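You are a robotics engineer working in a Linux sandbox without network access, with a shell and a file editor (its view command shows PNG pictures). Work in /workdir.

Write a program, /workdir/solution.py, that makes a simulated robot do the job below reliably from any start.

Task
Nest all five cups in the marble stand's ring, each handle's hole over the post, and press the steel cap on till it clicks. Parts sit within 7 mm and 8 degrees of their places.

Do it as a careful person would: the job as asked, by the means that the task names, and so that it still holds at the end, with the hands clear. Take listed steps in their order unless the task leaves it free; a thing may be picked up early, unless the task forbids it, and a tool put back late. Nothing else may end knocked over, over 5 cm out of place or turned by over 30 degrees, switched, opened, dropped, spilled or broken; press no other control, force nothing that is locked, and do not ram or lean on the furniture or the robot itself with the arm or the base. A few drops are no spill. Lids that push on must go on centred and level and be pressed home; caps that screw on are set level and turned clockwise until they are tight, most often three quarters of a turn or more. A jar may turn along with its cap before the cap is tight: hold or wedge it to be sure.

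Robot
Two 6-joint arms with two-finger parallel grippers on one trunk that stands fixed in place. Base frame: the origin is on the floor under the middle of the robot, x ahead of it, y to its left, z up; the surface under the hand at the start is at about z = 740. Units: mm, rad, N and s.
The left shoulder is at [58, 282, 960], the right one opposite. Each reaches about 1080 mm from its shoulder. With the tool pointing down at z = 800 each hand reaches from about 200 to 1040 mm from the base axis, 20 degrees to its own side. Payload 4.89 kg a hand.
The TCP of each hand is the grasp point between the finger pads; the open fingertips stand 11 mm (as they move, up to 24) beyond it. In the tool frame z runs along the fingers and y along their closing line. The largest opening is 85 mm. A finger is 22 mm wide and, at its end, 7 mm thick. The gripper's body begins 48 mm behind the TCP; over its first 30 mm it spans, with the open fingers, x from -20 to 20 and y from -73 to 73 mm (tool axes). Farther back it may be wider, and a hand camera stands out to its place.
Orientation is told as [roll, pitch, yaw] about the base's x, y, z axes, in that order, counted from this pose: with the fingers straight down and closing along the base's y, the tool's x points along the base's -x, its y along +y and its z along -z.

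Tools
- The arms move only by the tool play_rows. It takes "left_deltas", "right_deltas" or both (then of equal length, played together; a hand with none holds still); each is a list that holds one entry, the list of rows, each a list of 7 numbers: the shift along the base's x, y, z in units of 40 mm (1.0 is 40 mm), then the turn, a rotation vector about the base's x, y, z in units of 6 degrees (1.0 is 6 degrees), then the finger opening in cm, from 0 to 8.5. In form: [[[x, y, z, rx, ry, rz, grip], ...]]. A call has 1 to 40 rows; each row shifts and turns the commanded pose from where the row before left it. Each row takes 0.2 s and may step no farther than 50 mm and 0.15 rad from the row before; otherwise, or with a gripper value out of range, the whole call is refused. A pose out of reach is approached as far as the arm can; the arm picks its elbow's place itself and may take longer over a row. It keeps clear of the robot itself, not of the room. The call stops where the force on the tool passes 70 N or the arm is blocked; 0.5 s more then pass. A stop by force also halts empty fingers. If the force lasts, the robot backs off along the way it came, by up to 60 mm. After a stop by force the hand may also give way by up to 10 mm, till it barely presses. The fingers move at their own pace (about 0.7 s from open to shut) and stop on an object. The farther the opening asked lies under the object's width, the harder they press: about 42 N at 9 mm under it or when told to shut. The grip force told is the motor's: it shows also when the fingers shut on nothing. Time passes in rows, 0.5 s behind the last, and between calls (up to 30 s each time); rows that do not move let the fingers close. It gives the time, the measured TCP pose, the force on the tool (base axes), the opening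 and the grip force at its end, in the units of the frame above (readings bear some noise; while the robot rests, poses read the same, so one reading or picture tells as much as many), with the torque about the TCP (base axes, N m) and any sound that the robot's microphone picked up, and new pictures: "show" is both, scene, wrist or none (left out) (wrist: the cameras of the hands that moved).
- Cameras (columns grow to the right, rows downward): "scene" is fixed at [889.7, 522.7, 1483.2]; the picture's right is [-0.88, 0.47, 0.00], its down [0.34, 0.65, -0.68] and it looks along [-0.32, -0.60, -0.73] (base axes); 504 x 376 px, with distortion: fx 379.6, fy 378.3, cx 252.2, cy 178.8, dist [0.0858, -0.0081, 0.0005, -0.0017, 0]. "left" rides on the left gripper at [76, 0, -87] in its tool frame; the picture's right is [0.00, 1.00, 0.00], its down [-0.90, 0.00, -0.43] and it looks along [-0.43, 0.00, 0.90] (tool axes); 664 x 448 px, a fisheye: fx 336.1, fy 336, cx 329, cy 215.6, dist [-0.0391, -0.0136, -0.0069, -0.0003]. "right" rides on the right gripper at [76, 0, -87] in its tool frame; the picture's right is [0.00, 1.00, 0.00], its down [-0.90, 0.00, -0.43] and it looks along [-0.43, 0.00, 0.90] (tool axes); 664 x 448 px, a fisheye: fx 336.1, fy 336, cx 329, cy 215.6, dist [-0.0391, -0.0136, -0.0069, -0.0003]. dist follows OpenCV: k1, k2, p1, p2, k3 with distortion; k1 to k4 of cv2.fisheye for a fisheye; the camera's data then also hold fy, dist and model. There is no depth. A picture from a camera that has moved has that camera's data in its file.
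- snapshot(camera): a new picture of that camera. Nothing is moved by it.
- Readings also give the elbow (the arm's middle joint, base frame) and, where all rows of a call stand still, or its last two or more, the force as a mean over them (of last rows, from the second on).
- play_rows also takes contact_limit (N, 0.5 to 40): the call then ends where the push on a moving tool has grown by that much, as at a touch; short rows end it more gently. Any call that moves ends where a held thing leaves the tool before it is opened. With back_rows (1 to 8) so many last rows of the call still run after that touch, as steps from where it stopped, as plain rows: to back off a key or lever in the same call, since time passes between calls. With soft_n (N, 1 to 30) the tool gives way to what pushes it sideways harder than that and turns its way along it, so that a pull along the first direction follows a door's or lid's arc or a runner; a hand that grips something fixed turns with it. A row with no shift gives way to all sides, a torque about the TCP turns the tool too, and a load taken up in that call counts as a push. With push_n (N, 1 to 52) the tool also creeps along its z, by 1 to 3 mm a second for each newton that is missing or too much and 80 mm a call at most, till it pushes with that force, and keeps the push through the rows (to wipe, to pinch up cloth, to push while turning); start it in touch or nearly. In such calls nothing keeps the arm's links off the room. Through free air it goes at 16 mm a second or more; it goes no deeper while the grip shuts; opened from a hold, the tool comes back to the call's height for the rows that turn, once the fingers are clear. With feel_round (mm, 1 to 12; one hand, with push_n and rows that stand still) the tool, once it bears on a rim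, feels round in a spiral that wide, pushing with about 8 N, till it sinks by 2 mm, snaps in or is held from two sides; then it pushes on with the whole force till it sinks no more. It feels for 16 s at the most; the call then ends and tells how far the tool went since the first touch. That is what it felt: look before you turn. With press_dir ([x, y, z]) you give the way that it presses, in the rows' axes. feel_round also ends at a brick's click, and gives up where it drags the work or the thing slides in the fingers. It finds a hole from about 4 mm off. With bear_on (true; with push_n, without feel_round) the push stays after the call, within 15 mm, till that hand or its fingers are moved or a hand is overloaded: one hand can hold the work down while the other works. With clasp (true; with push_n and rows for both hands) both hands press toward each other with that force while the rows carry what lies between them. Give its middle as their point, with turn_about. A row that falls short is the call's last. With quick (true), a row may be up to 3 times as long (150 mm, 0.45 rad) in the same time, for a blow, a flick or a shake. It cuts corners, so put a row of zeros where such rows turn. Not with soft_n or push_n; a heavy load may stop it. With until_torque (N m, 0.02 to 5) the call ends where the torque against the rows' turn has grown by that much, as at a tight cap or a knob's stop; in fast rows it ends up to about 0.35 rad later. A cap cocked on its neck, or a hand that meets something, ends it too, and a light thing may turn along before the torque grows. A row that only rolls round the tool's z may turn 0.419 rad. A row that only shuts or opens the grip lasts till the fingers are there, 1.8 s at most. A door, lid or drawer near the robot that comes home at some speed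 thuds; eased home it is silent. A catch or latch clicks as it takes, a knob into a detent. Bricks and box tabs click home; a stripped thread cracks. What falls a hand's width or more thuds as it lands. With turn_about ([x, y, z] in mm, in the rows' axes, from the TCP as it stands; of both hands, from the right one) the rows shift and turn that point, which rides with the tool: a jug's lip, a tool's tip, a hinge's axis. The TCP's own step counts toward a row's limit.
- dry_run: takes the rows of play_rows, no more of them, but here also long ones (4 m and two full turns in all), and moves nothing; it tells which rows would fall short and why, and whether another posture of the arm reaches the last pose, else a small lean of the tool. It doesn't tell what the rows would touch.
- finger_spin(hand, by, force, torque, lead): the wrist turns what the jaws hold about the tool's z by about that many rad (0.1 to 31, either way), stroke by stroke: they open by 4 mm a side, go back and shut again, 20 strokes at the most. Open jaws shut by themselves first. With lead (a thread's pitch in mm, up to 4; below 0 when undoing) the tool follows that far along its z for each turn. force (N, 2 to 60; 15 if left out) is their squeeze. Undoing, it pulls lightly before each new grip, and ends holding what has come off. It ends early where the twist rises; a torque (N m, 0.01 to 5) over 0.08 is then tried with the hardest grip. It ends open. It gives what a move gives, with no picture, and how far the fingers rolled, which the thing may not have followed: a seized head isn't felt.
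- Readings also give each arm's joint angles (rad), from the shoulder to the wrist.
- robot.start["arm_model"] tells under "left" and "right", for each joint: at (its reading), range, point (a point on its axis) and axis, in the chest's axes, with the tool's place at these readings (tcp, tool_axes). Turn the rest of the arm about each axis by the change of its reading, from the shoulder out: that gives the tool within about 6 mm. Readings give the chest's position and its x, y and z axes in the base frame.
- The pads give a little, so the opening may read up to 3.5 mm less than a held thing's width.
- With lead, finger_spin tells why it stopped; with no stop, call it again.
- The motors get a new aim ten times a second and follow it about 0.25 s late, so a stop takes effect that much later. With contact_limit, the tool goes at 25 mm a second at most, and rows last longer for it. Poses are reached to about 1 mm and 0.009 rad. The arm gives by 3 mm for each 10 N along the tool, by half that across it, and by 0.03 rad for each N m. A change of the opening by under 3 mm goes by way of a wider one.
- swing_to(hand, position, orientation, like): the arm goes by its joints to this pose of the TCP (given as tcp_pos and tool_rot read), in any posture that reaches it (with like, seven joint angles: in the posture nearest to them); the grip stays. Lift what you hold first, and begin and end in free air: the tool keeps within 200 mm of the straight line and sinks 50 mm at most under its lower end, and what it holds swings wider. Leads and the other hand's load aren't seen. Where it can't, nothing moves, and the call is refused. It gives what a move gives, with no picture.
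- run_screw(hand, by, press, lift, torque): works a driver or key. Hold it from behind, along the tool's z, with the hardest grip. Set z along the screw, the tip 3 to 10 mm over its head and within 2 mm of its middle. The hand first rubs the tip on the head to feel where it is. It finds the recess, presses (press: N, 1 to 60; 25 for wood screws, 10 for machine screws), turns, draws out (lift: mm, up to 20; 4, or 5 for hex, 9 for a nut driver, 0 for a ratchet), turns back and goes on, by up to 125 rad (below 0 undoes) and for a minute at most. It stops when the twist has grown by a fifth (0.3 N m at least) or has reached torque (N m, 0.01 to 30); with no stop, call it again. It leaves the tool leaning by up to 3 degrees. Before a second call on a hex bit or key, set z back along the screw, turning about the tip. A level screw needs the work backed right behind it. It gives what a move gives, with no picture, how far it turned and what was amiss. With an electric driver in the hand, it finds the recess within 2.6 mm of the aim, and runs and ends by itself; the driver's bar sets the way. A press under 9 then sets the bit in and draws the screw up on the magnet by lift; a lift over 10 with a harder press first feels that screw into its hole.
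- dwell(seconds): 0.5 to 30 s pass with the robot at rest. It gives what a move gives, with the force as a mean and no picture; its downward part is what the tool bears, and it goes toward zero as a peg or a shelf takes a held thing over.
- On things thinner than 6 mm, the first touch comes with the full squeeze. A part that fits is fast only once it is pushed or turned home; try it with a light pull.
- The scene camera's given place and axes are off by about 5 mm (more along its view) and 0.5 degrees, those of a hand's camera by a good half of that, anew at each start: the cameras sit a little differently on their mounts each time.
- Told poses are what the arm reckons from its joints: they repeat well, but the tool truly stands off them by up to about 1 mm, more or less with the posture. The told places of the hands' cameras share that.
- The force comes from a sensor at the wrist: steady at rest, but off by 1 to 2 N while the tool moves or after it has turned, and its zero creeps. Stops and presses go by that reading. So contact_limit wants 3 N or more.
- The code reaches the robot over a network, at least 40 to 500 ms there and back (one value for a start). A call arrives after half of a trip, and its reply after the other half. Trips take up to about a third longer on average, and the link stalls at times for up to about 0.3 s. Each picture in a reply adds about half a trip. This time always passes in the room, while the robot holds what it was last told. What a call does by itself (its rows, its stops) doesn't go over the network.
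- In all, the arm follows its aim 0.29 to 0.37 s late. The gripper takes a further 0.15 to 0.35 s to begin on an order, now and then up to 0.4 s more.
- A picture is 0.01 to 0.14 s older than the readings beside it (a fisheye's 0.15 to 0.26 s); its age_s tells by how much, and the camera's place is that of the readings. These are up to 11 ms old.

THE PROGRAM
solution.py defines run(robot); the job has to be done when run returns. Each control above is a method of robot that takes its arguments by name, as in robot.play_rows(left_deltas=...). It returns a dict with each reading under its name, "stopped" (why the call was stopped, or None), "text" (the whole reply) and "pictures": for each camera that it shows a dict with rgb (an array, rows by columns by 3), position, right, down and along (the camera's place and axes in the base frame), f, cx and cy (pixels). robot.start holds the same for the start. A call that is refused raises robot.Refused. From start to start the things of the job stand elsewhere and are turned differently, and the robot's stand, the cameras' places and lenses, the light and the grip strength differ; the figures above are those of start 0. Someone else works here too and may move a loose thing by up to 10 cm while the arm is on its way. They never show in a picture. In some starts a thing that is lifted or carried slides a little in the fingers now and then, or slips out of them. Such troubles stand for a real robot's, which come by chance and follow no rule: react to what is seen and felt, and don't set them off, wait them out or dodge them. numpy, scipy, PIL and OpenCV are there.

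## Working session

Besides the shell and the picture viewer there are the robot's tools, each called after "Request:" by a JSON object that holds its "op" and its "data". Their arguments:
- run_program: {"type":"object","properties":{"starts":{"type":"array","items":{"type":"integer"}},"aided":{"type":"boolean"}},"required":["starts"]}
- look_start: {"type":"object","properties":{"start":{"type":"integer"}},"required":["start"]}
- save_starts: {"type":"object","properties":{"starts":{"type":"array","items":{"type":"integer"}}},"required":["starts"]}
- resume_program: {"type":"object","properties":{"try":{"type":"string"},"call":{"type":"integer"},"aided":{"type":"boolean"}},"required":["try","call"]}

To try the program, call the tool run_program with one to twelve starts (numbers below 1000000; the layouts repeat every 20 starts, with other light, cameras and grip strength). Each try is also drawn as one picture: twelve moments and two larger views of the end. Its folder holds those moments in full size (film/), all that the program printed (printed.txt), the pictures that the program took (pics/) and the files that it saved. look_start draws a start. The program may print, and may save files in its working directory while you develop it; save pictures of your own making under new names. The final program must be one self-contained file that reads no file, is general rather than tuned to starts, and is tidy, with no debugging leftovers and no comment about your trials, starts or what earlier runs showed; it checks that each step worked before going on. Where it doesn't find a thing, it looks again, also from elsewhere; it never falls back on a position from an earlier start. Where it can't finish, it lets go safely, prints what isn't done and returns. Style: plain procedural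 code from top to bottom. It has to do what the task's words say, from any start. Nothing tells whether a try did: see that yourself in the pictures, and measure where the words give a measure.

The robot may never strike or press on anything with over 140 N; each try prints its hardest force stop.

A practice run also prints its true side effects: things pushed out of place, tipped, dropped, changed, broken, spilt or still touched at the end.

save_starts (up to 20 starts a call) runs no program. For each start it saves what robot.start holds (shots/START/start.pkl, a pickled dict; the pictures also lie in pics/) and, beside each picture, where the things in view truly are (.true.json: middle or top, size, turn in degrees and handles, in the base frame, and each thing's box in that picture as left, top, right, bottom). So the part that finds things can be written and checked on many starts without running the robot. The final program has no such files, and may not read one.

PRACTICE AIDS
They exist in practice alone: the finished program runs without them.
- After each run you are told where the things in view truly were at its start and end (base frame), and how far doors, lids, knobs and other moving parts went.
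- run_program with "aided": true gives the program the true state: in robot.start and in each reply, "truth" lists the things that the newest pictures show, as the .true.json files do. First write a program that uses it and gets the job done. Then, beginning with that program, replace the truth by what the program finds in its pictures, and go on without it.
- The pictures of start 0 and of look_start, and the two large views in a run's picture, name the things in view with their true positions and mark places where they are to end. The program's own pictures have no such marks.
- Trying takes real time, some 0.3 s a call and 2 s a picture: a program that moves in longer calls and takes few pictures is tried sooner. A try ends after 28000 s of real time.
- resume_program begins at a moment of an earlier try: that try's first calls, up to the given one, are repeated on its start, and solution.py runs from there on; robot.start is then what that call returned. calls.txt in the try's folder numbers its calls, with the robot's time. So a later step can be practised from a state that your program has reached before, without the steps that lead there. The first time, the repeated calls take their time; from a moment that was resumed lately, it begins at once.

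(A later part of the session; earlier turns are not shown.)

View /workdir/runs/025_start301/film.png

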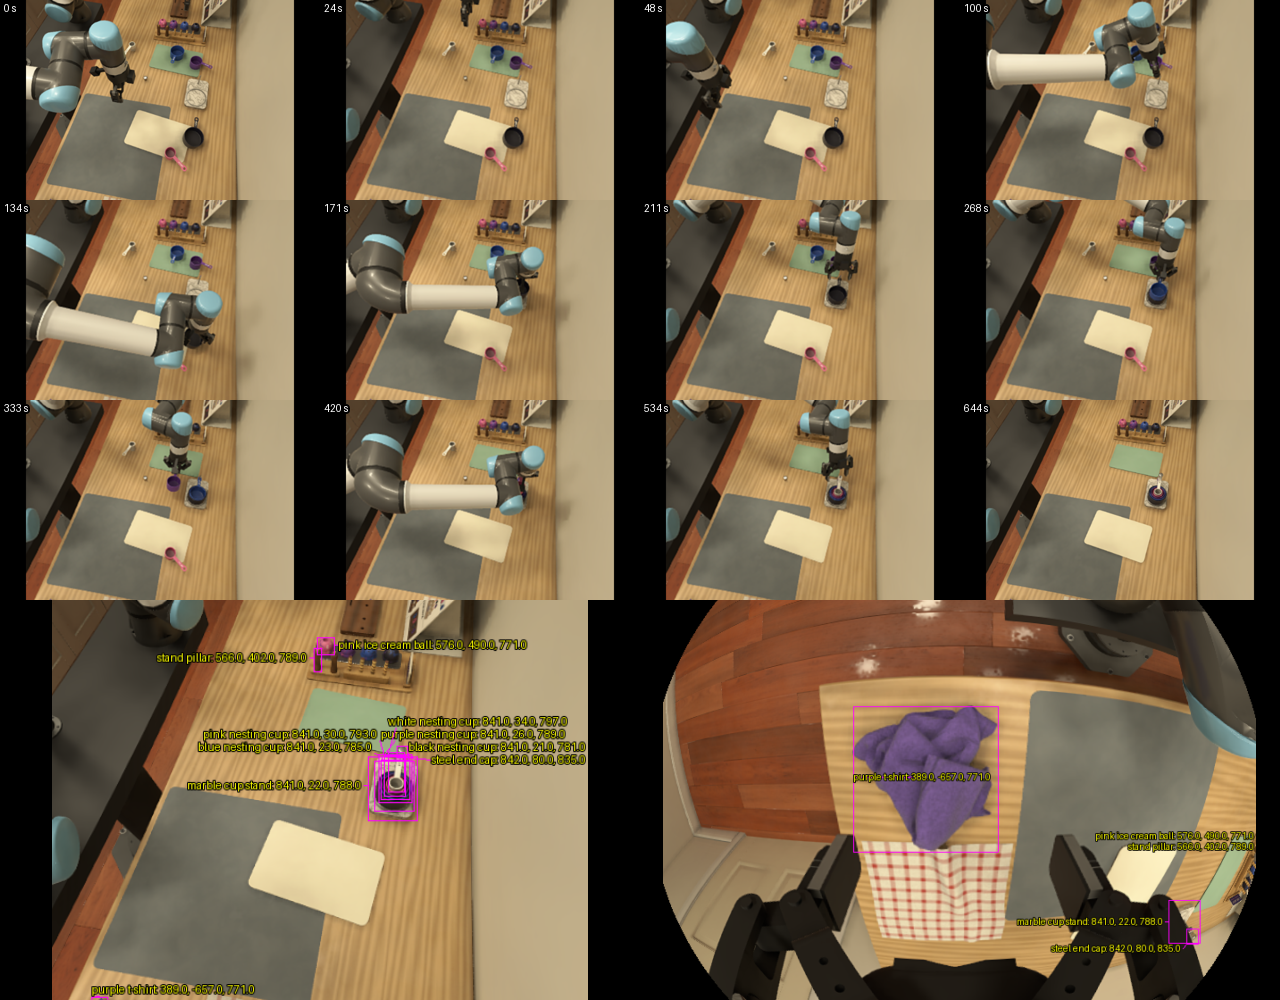

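View /workdir/runs/025_start306/film.png

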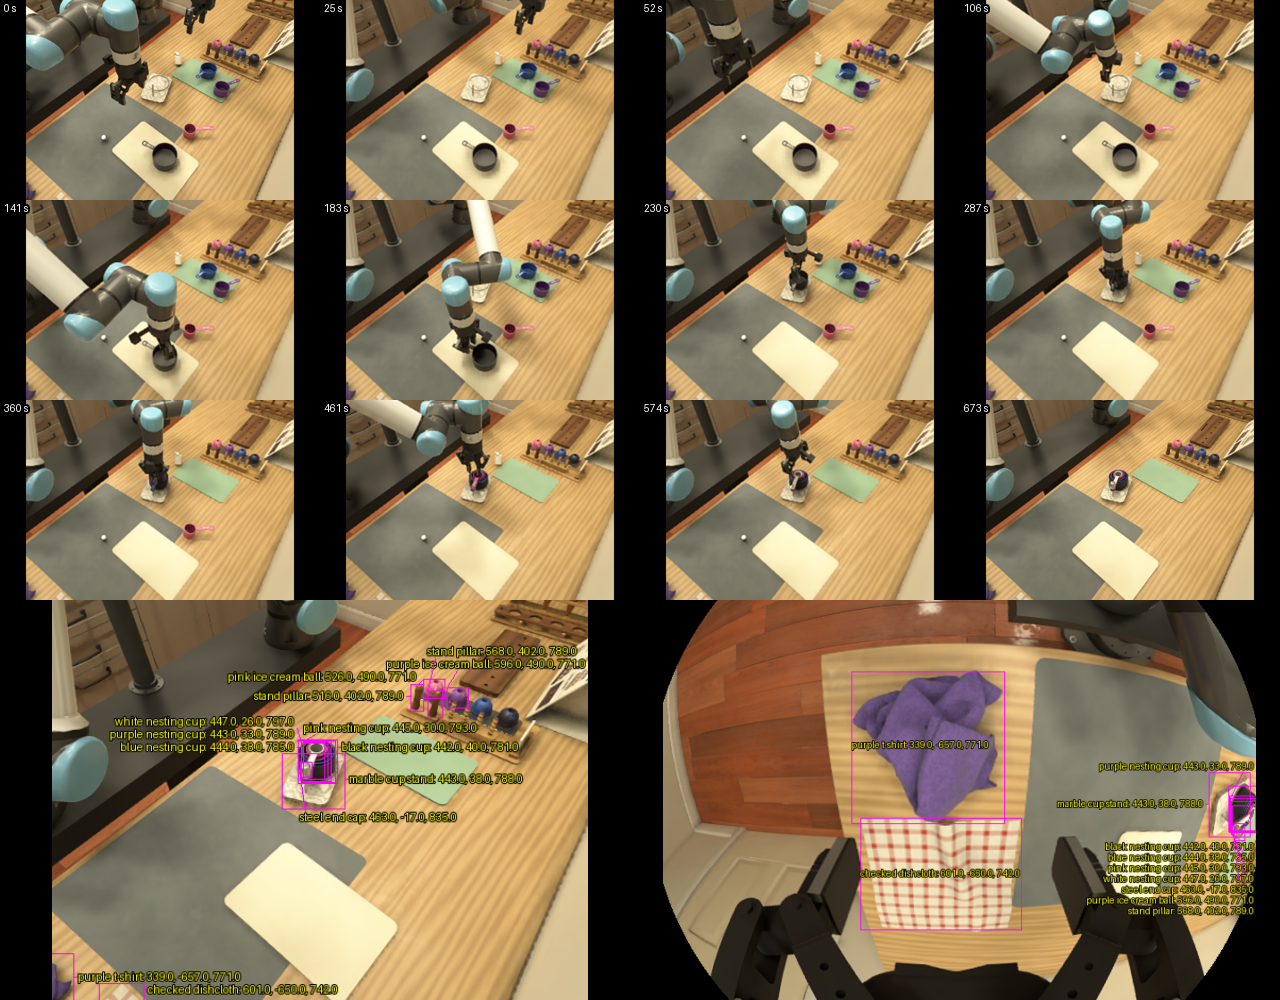

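View /workdir/runs/025_start312/film.png

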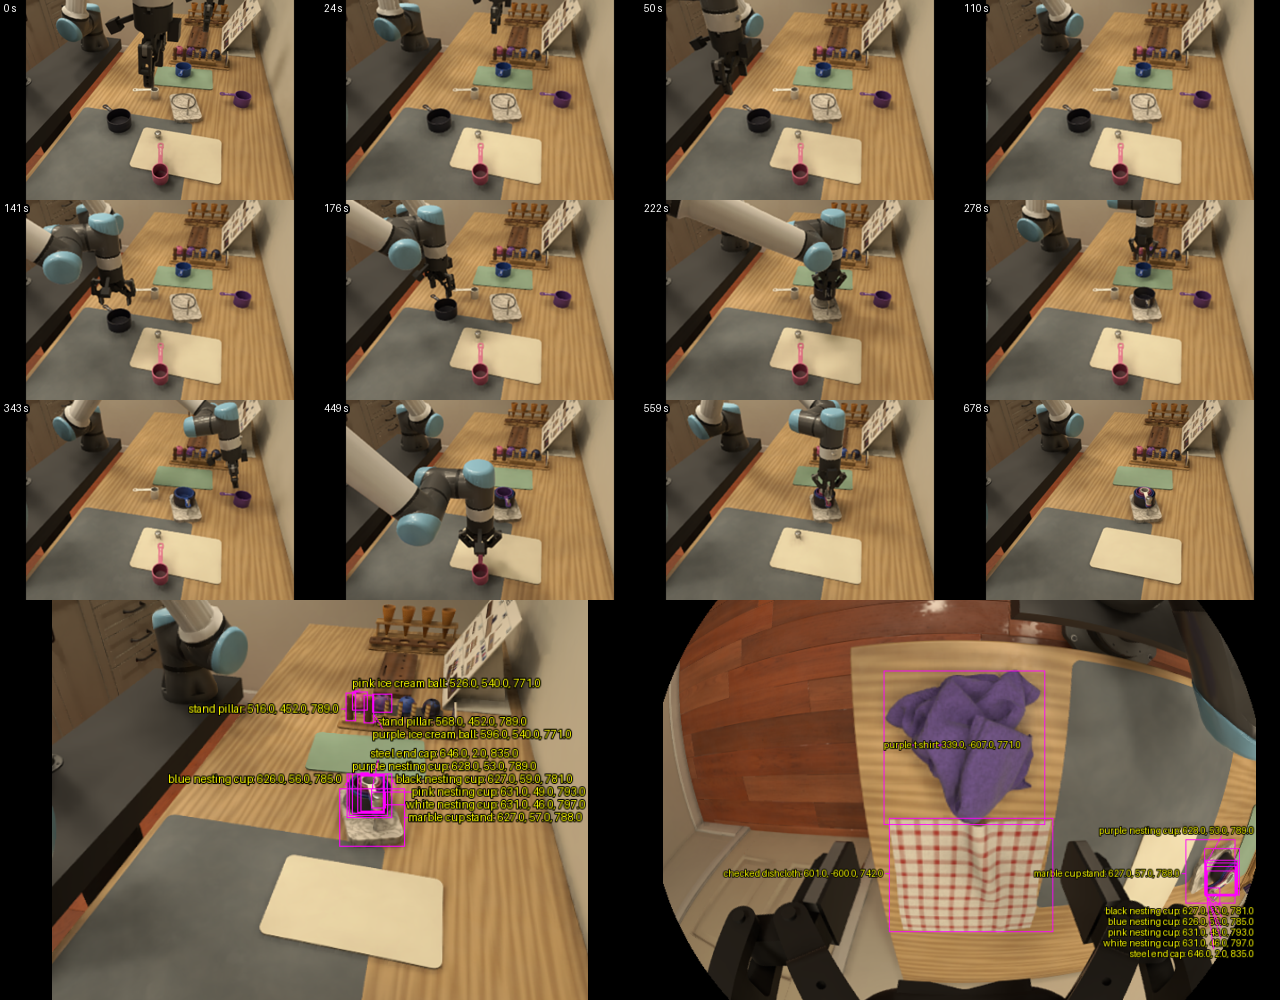

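View /workdir/runs/025_start319/film.png

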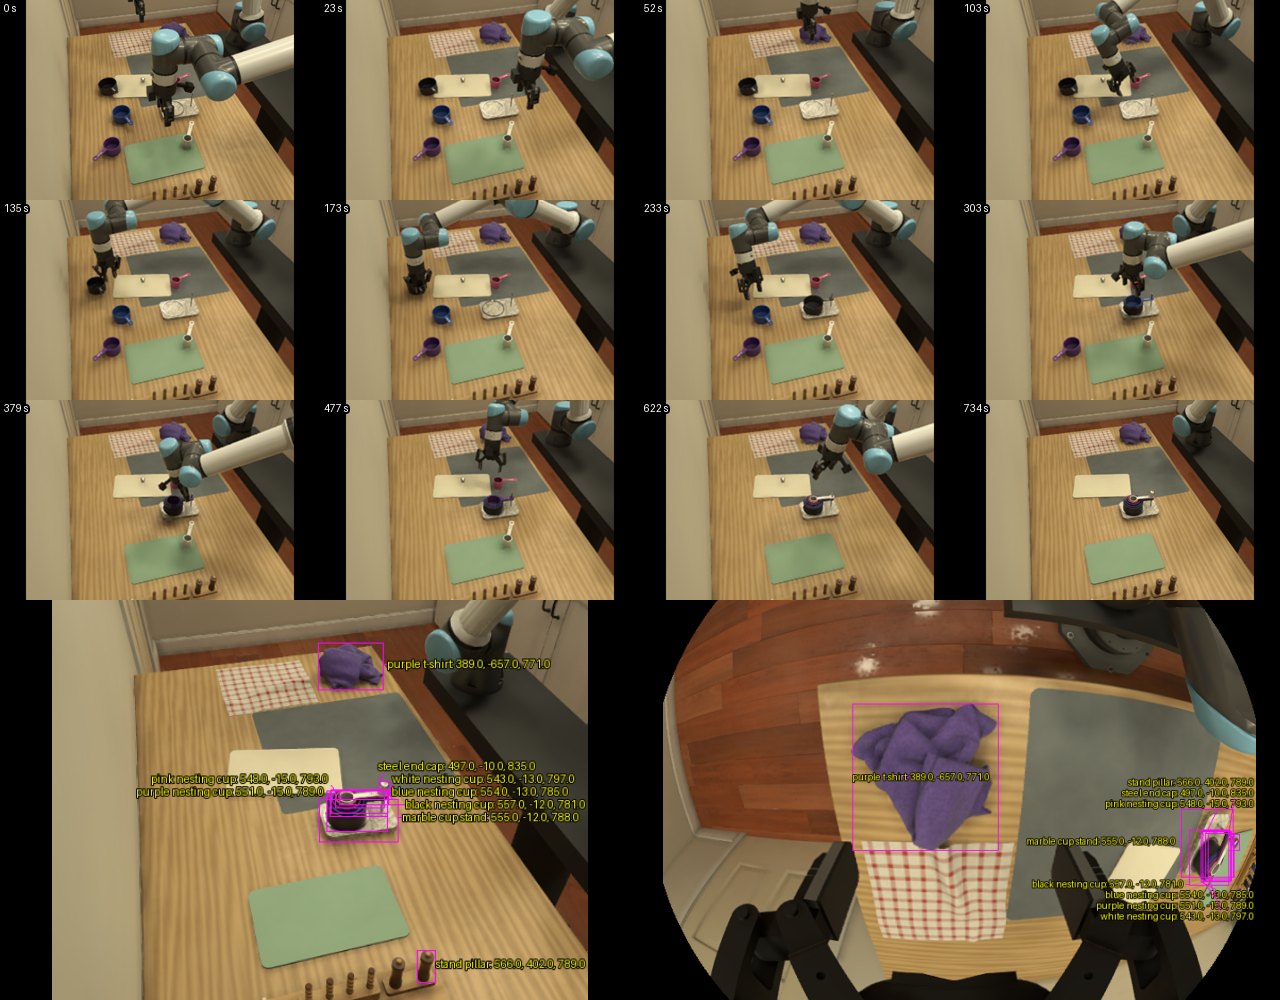

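```bash
cd /workdir; md5sum solution.py; for d in runs/018_* runs/022_* runs/023_* runs/025_*; do echo "== $d $(md5sum < $d/solution.py | cut -c1-6)"; sort $d/printed.txt | uniq -c; done; echo; cat runs/018_*/printed.txt runs/022_*/printed.txt runs/023_*/printed.txt runs/025_*/printed.txt | sed 's/^[a-z]*: //' | sort | uniq -c; grep -l slipped runs/018_*/printed.txt runs/022_*/printed.txt runs/023_*/printed.txt runs/025_*/printed.txt | wc -l
```

```text
cbf228541838a7e4697055eebfd35da4  solution.py
== runs/018_start204 cbf228
      1 The five cups are nested and the cap has clicked home.
      1 black: it slipped out of the fingers
      1 purple: it slipped out of the fingers
      2 white: it slipped out of the fingers
== runs/018_start205 cbf228
      1 The five cups are nested and the cap has clicked home.
      1 purple: it slipped out of the fingers
== runs/018_start207 cbf228
      1 The five cups are nested and the cap has clicked home.
      1 blue: it has moved
      1 purple: it slipped out of the fingers
== runs/018_start208 cbf228
      1 The five cups are nested and the cap has clicked home.
      1 black: it slipped out of the fingers
      1 purple: it slipped out of the fingers
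== runs/018_start209 cbf228
      1 The five cups are nested and the cap has clicked home.
== runs/018_start213 cbf228
      1 The five cups are nested and the cap has clicked home.
== runs/018_start216 cbf228
      1 The five cups are nested and the cap has clicked home.
== runs/018_start219 cbf228
      1 The five cups are nested and the cap has clicked home.
      1 blue: it slipped out of the fingers
== runs/022_start220 cbf228
      1 The five cups are nested and the cap has clicked home.
      1 pink: it did not sit right on the stand
      1 white: it did not sit right on the stand
== runs/022_start222 cbf228
      1 The five cups are nested and the cap has clicked home.
== runs/022_start223 cbf228
      1 The five cups are nested and the cap has clicked home.
== runs/022_start226 cbf228
      1 The five cups are nested and the cap has clicked home.
== runs/022_start234 cbf228
      1 The five cups are nested and the cap has clicked home.
      1 blue: it slipped out of the fingers
== runs/022_start235 cbf228
      1 The five cups are nested and the cap has clicked home.
      1 white: it has moved
== runs/022_start237 cbf228
      1 The five cups are nested and the cap has clicked home.
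== runs/022_start238 cbf228
      1 The five cups are nested and the cap has clicked home.
== runs/023_start241 cbf228
      1 The five cups are nested and the cap has clicked home.
      1 black: it slipped out of the fingers
      1 blue: it has moved
      1 cap: it slipped out of the fingers
      1 white: it slipped out of the fingers
== runs/023_start242 cbf228
      1 The five cups are nested and the cap has clicked home.
== runs/023_start245 cbf228
      1 The five cups are nested and the cap has clicked home.
      1 black: it has moved
      1 black: it slipped out of the fingers
== runs/023_start248 cbf228
      1 The five cups are nested and the cap has clicked home.
== runs/023_start250 cbf228
      1 The five cups are nested and the cap has clicked home.
      1 black: it slipped out of the fingers
      1 blue: it slipped out of the fingers
      2 cap: it slipped out of the fingers
== runs/023_start251 cbf228
      1 The five cups are nested and the cap has clicked home.
== runs/023_start252 cbf228
      1 The five cups are nested and the cap has clicked home.
      1 black: it slipped out of the fingers
      2 cap: it slipped out of the fingers
== runs/023_start257 cbf228
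      1 The five cups are nested and the cap has clicked home.
== runs/025_start301 cbf228
      1 The five cups are nested and the cap has clicked home.
== runs/025_start306 cbf228
      1 The five cups are nested and the cap has clicked home.
== runs/025_start312 cbf228
      1 The five cups are nested and the cap has clicked home.
      1 black: the fingers met something
== runs/025_start319 cbf228
      1 The five cups are nested and the cap has clicked home.
      1 black: it has moved
      1 pink: it slipped out of the fingers

     28 The five cups are nested and the cap has clicked home.
      2 it did not sit right on the stand
      5 it has moved
     22 it slipped out of the fingers
      1 the fingers met something
11
```

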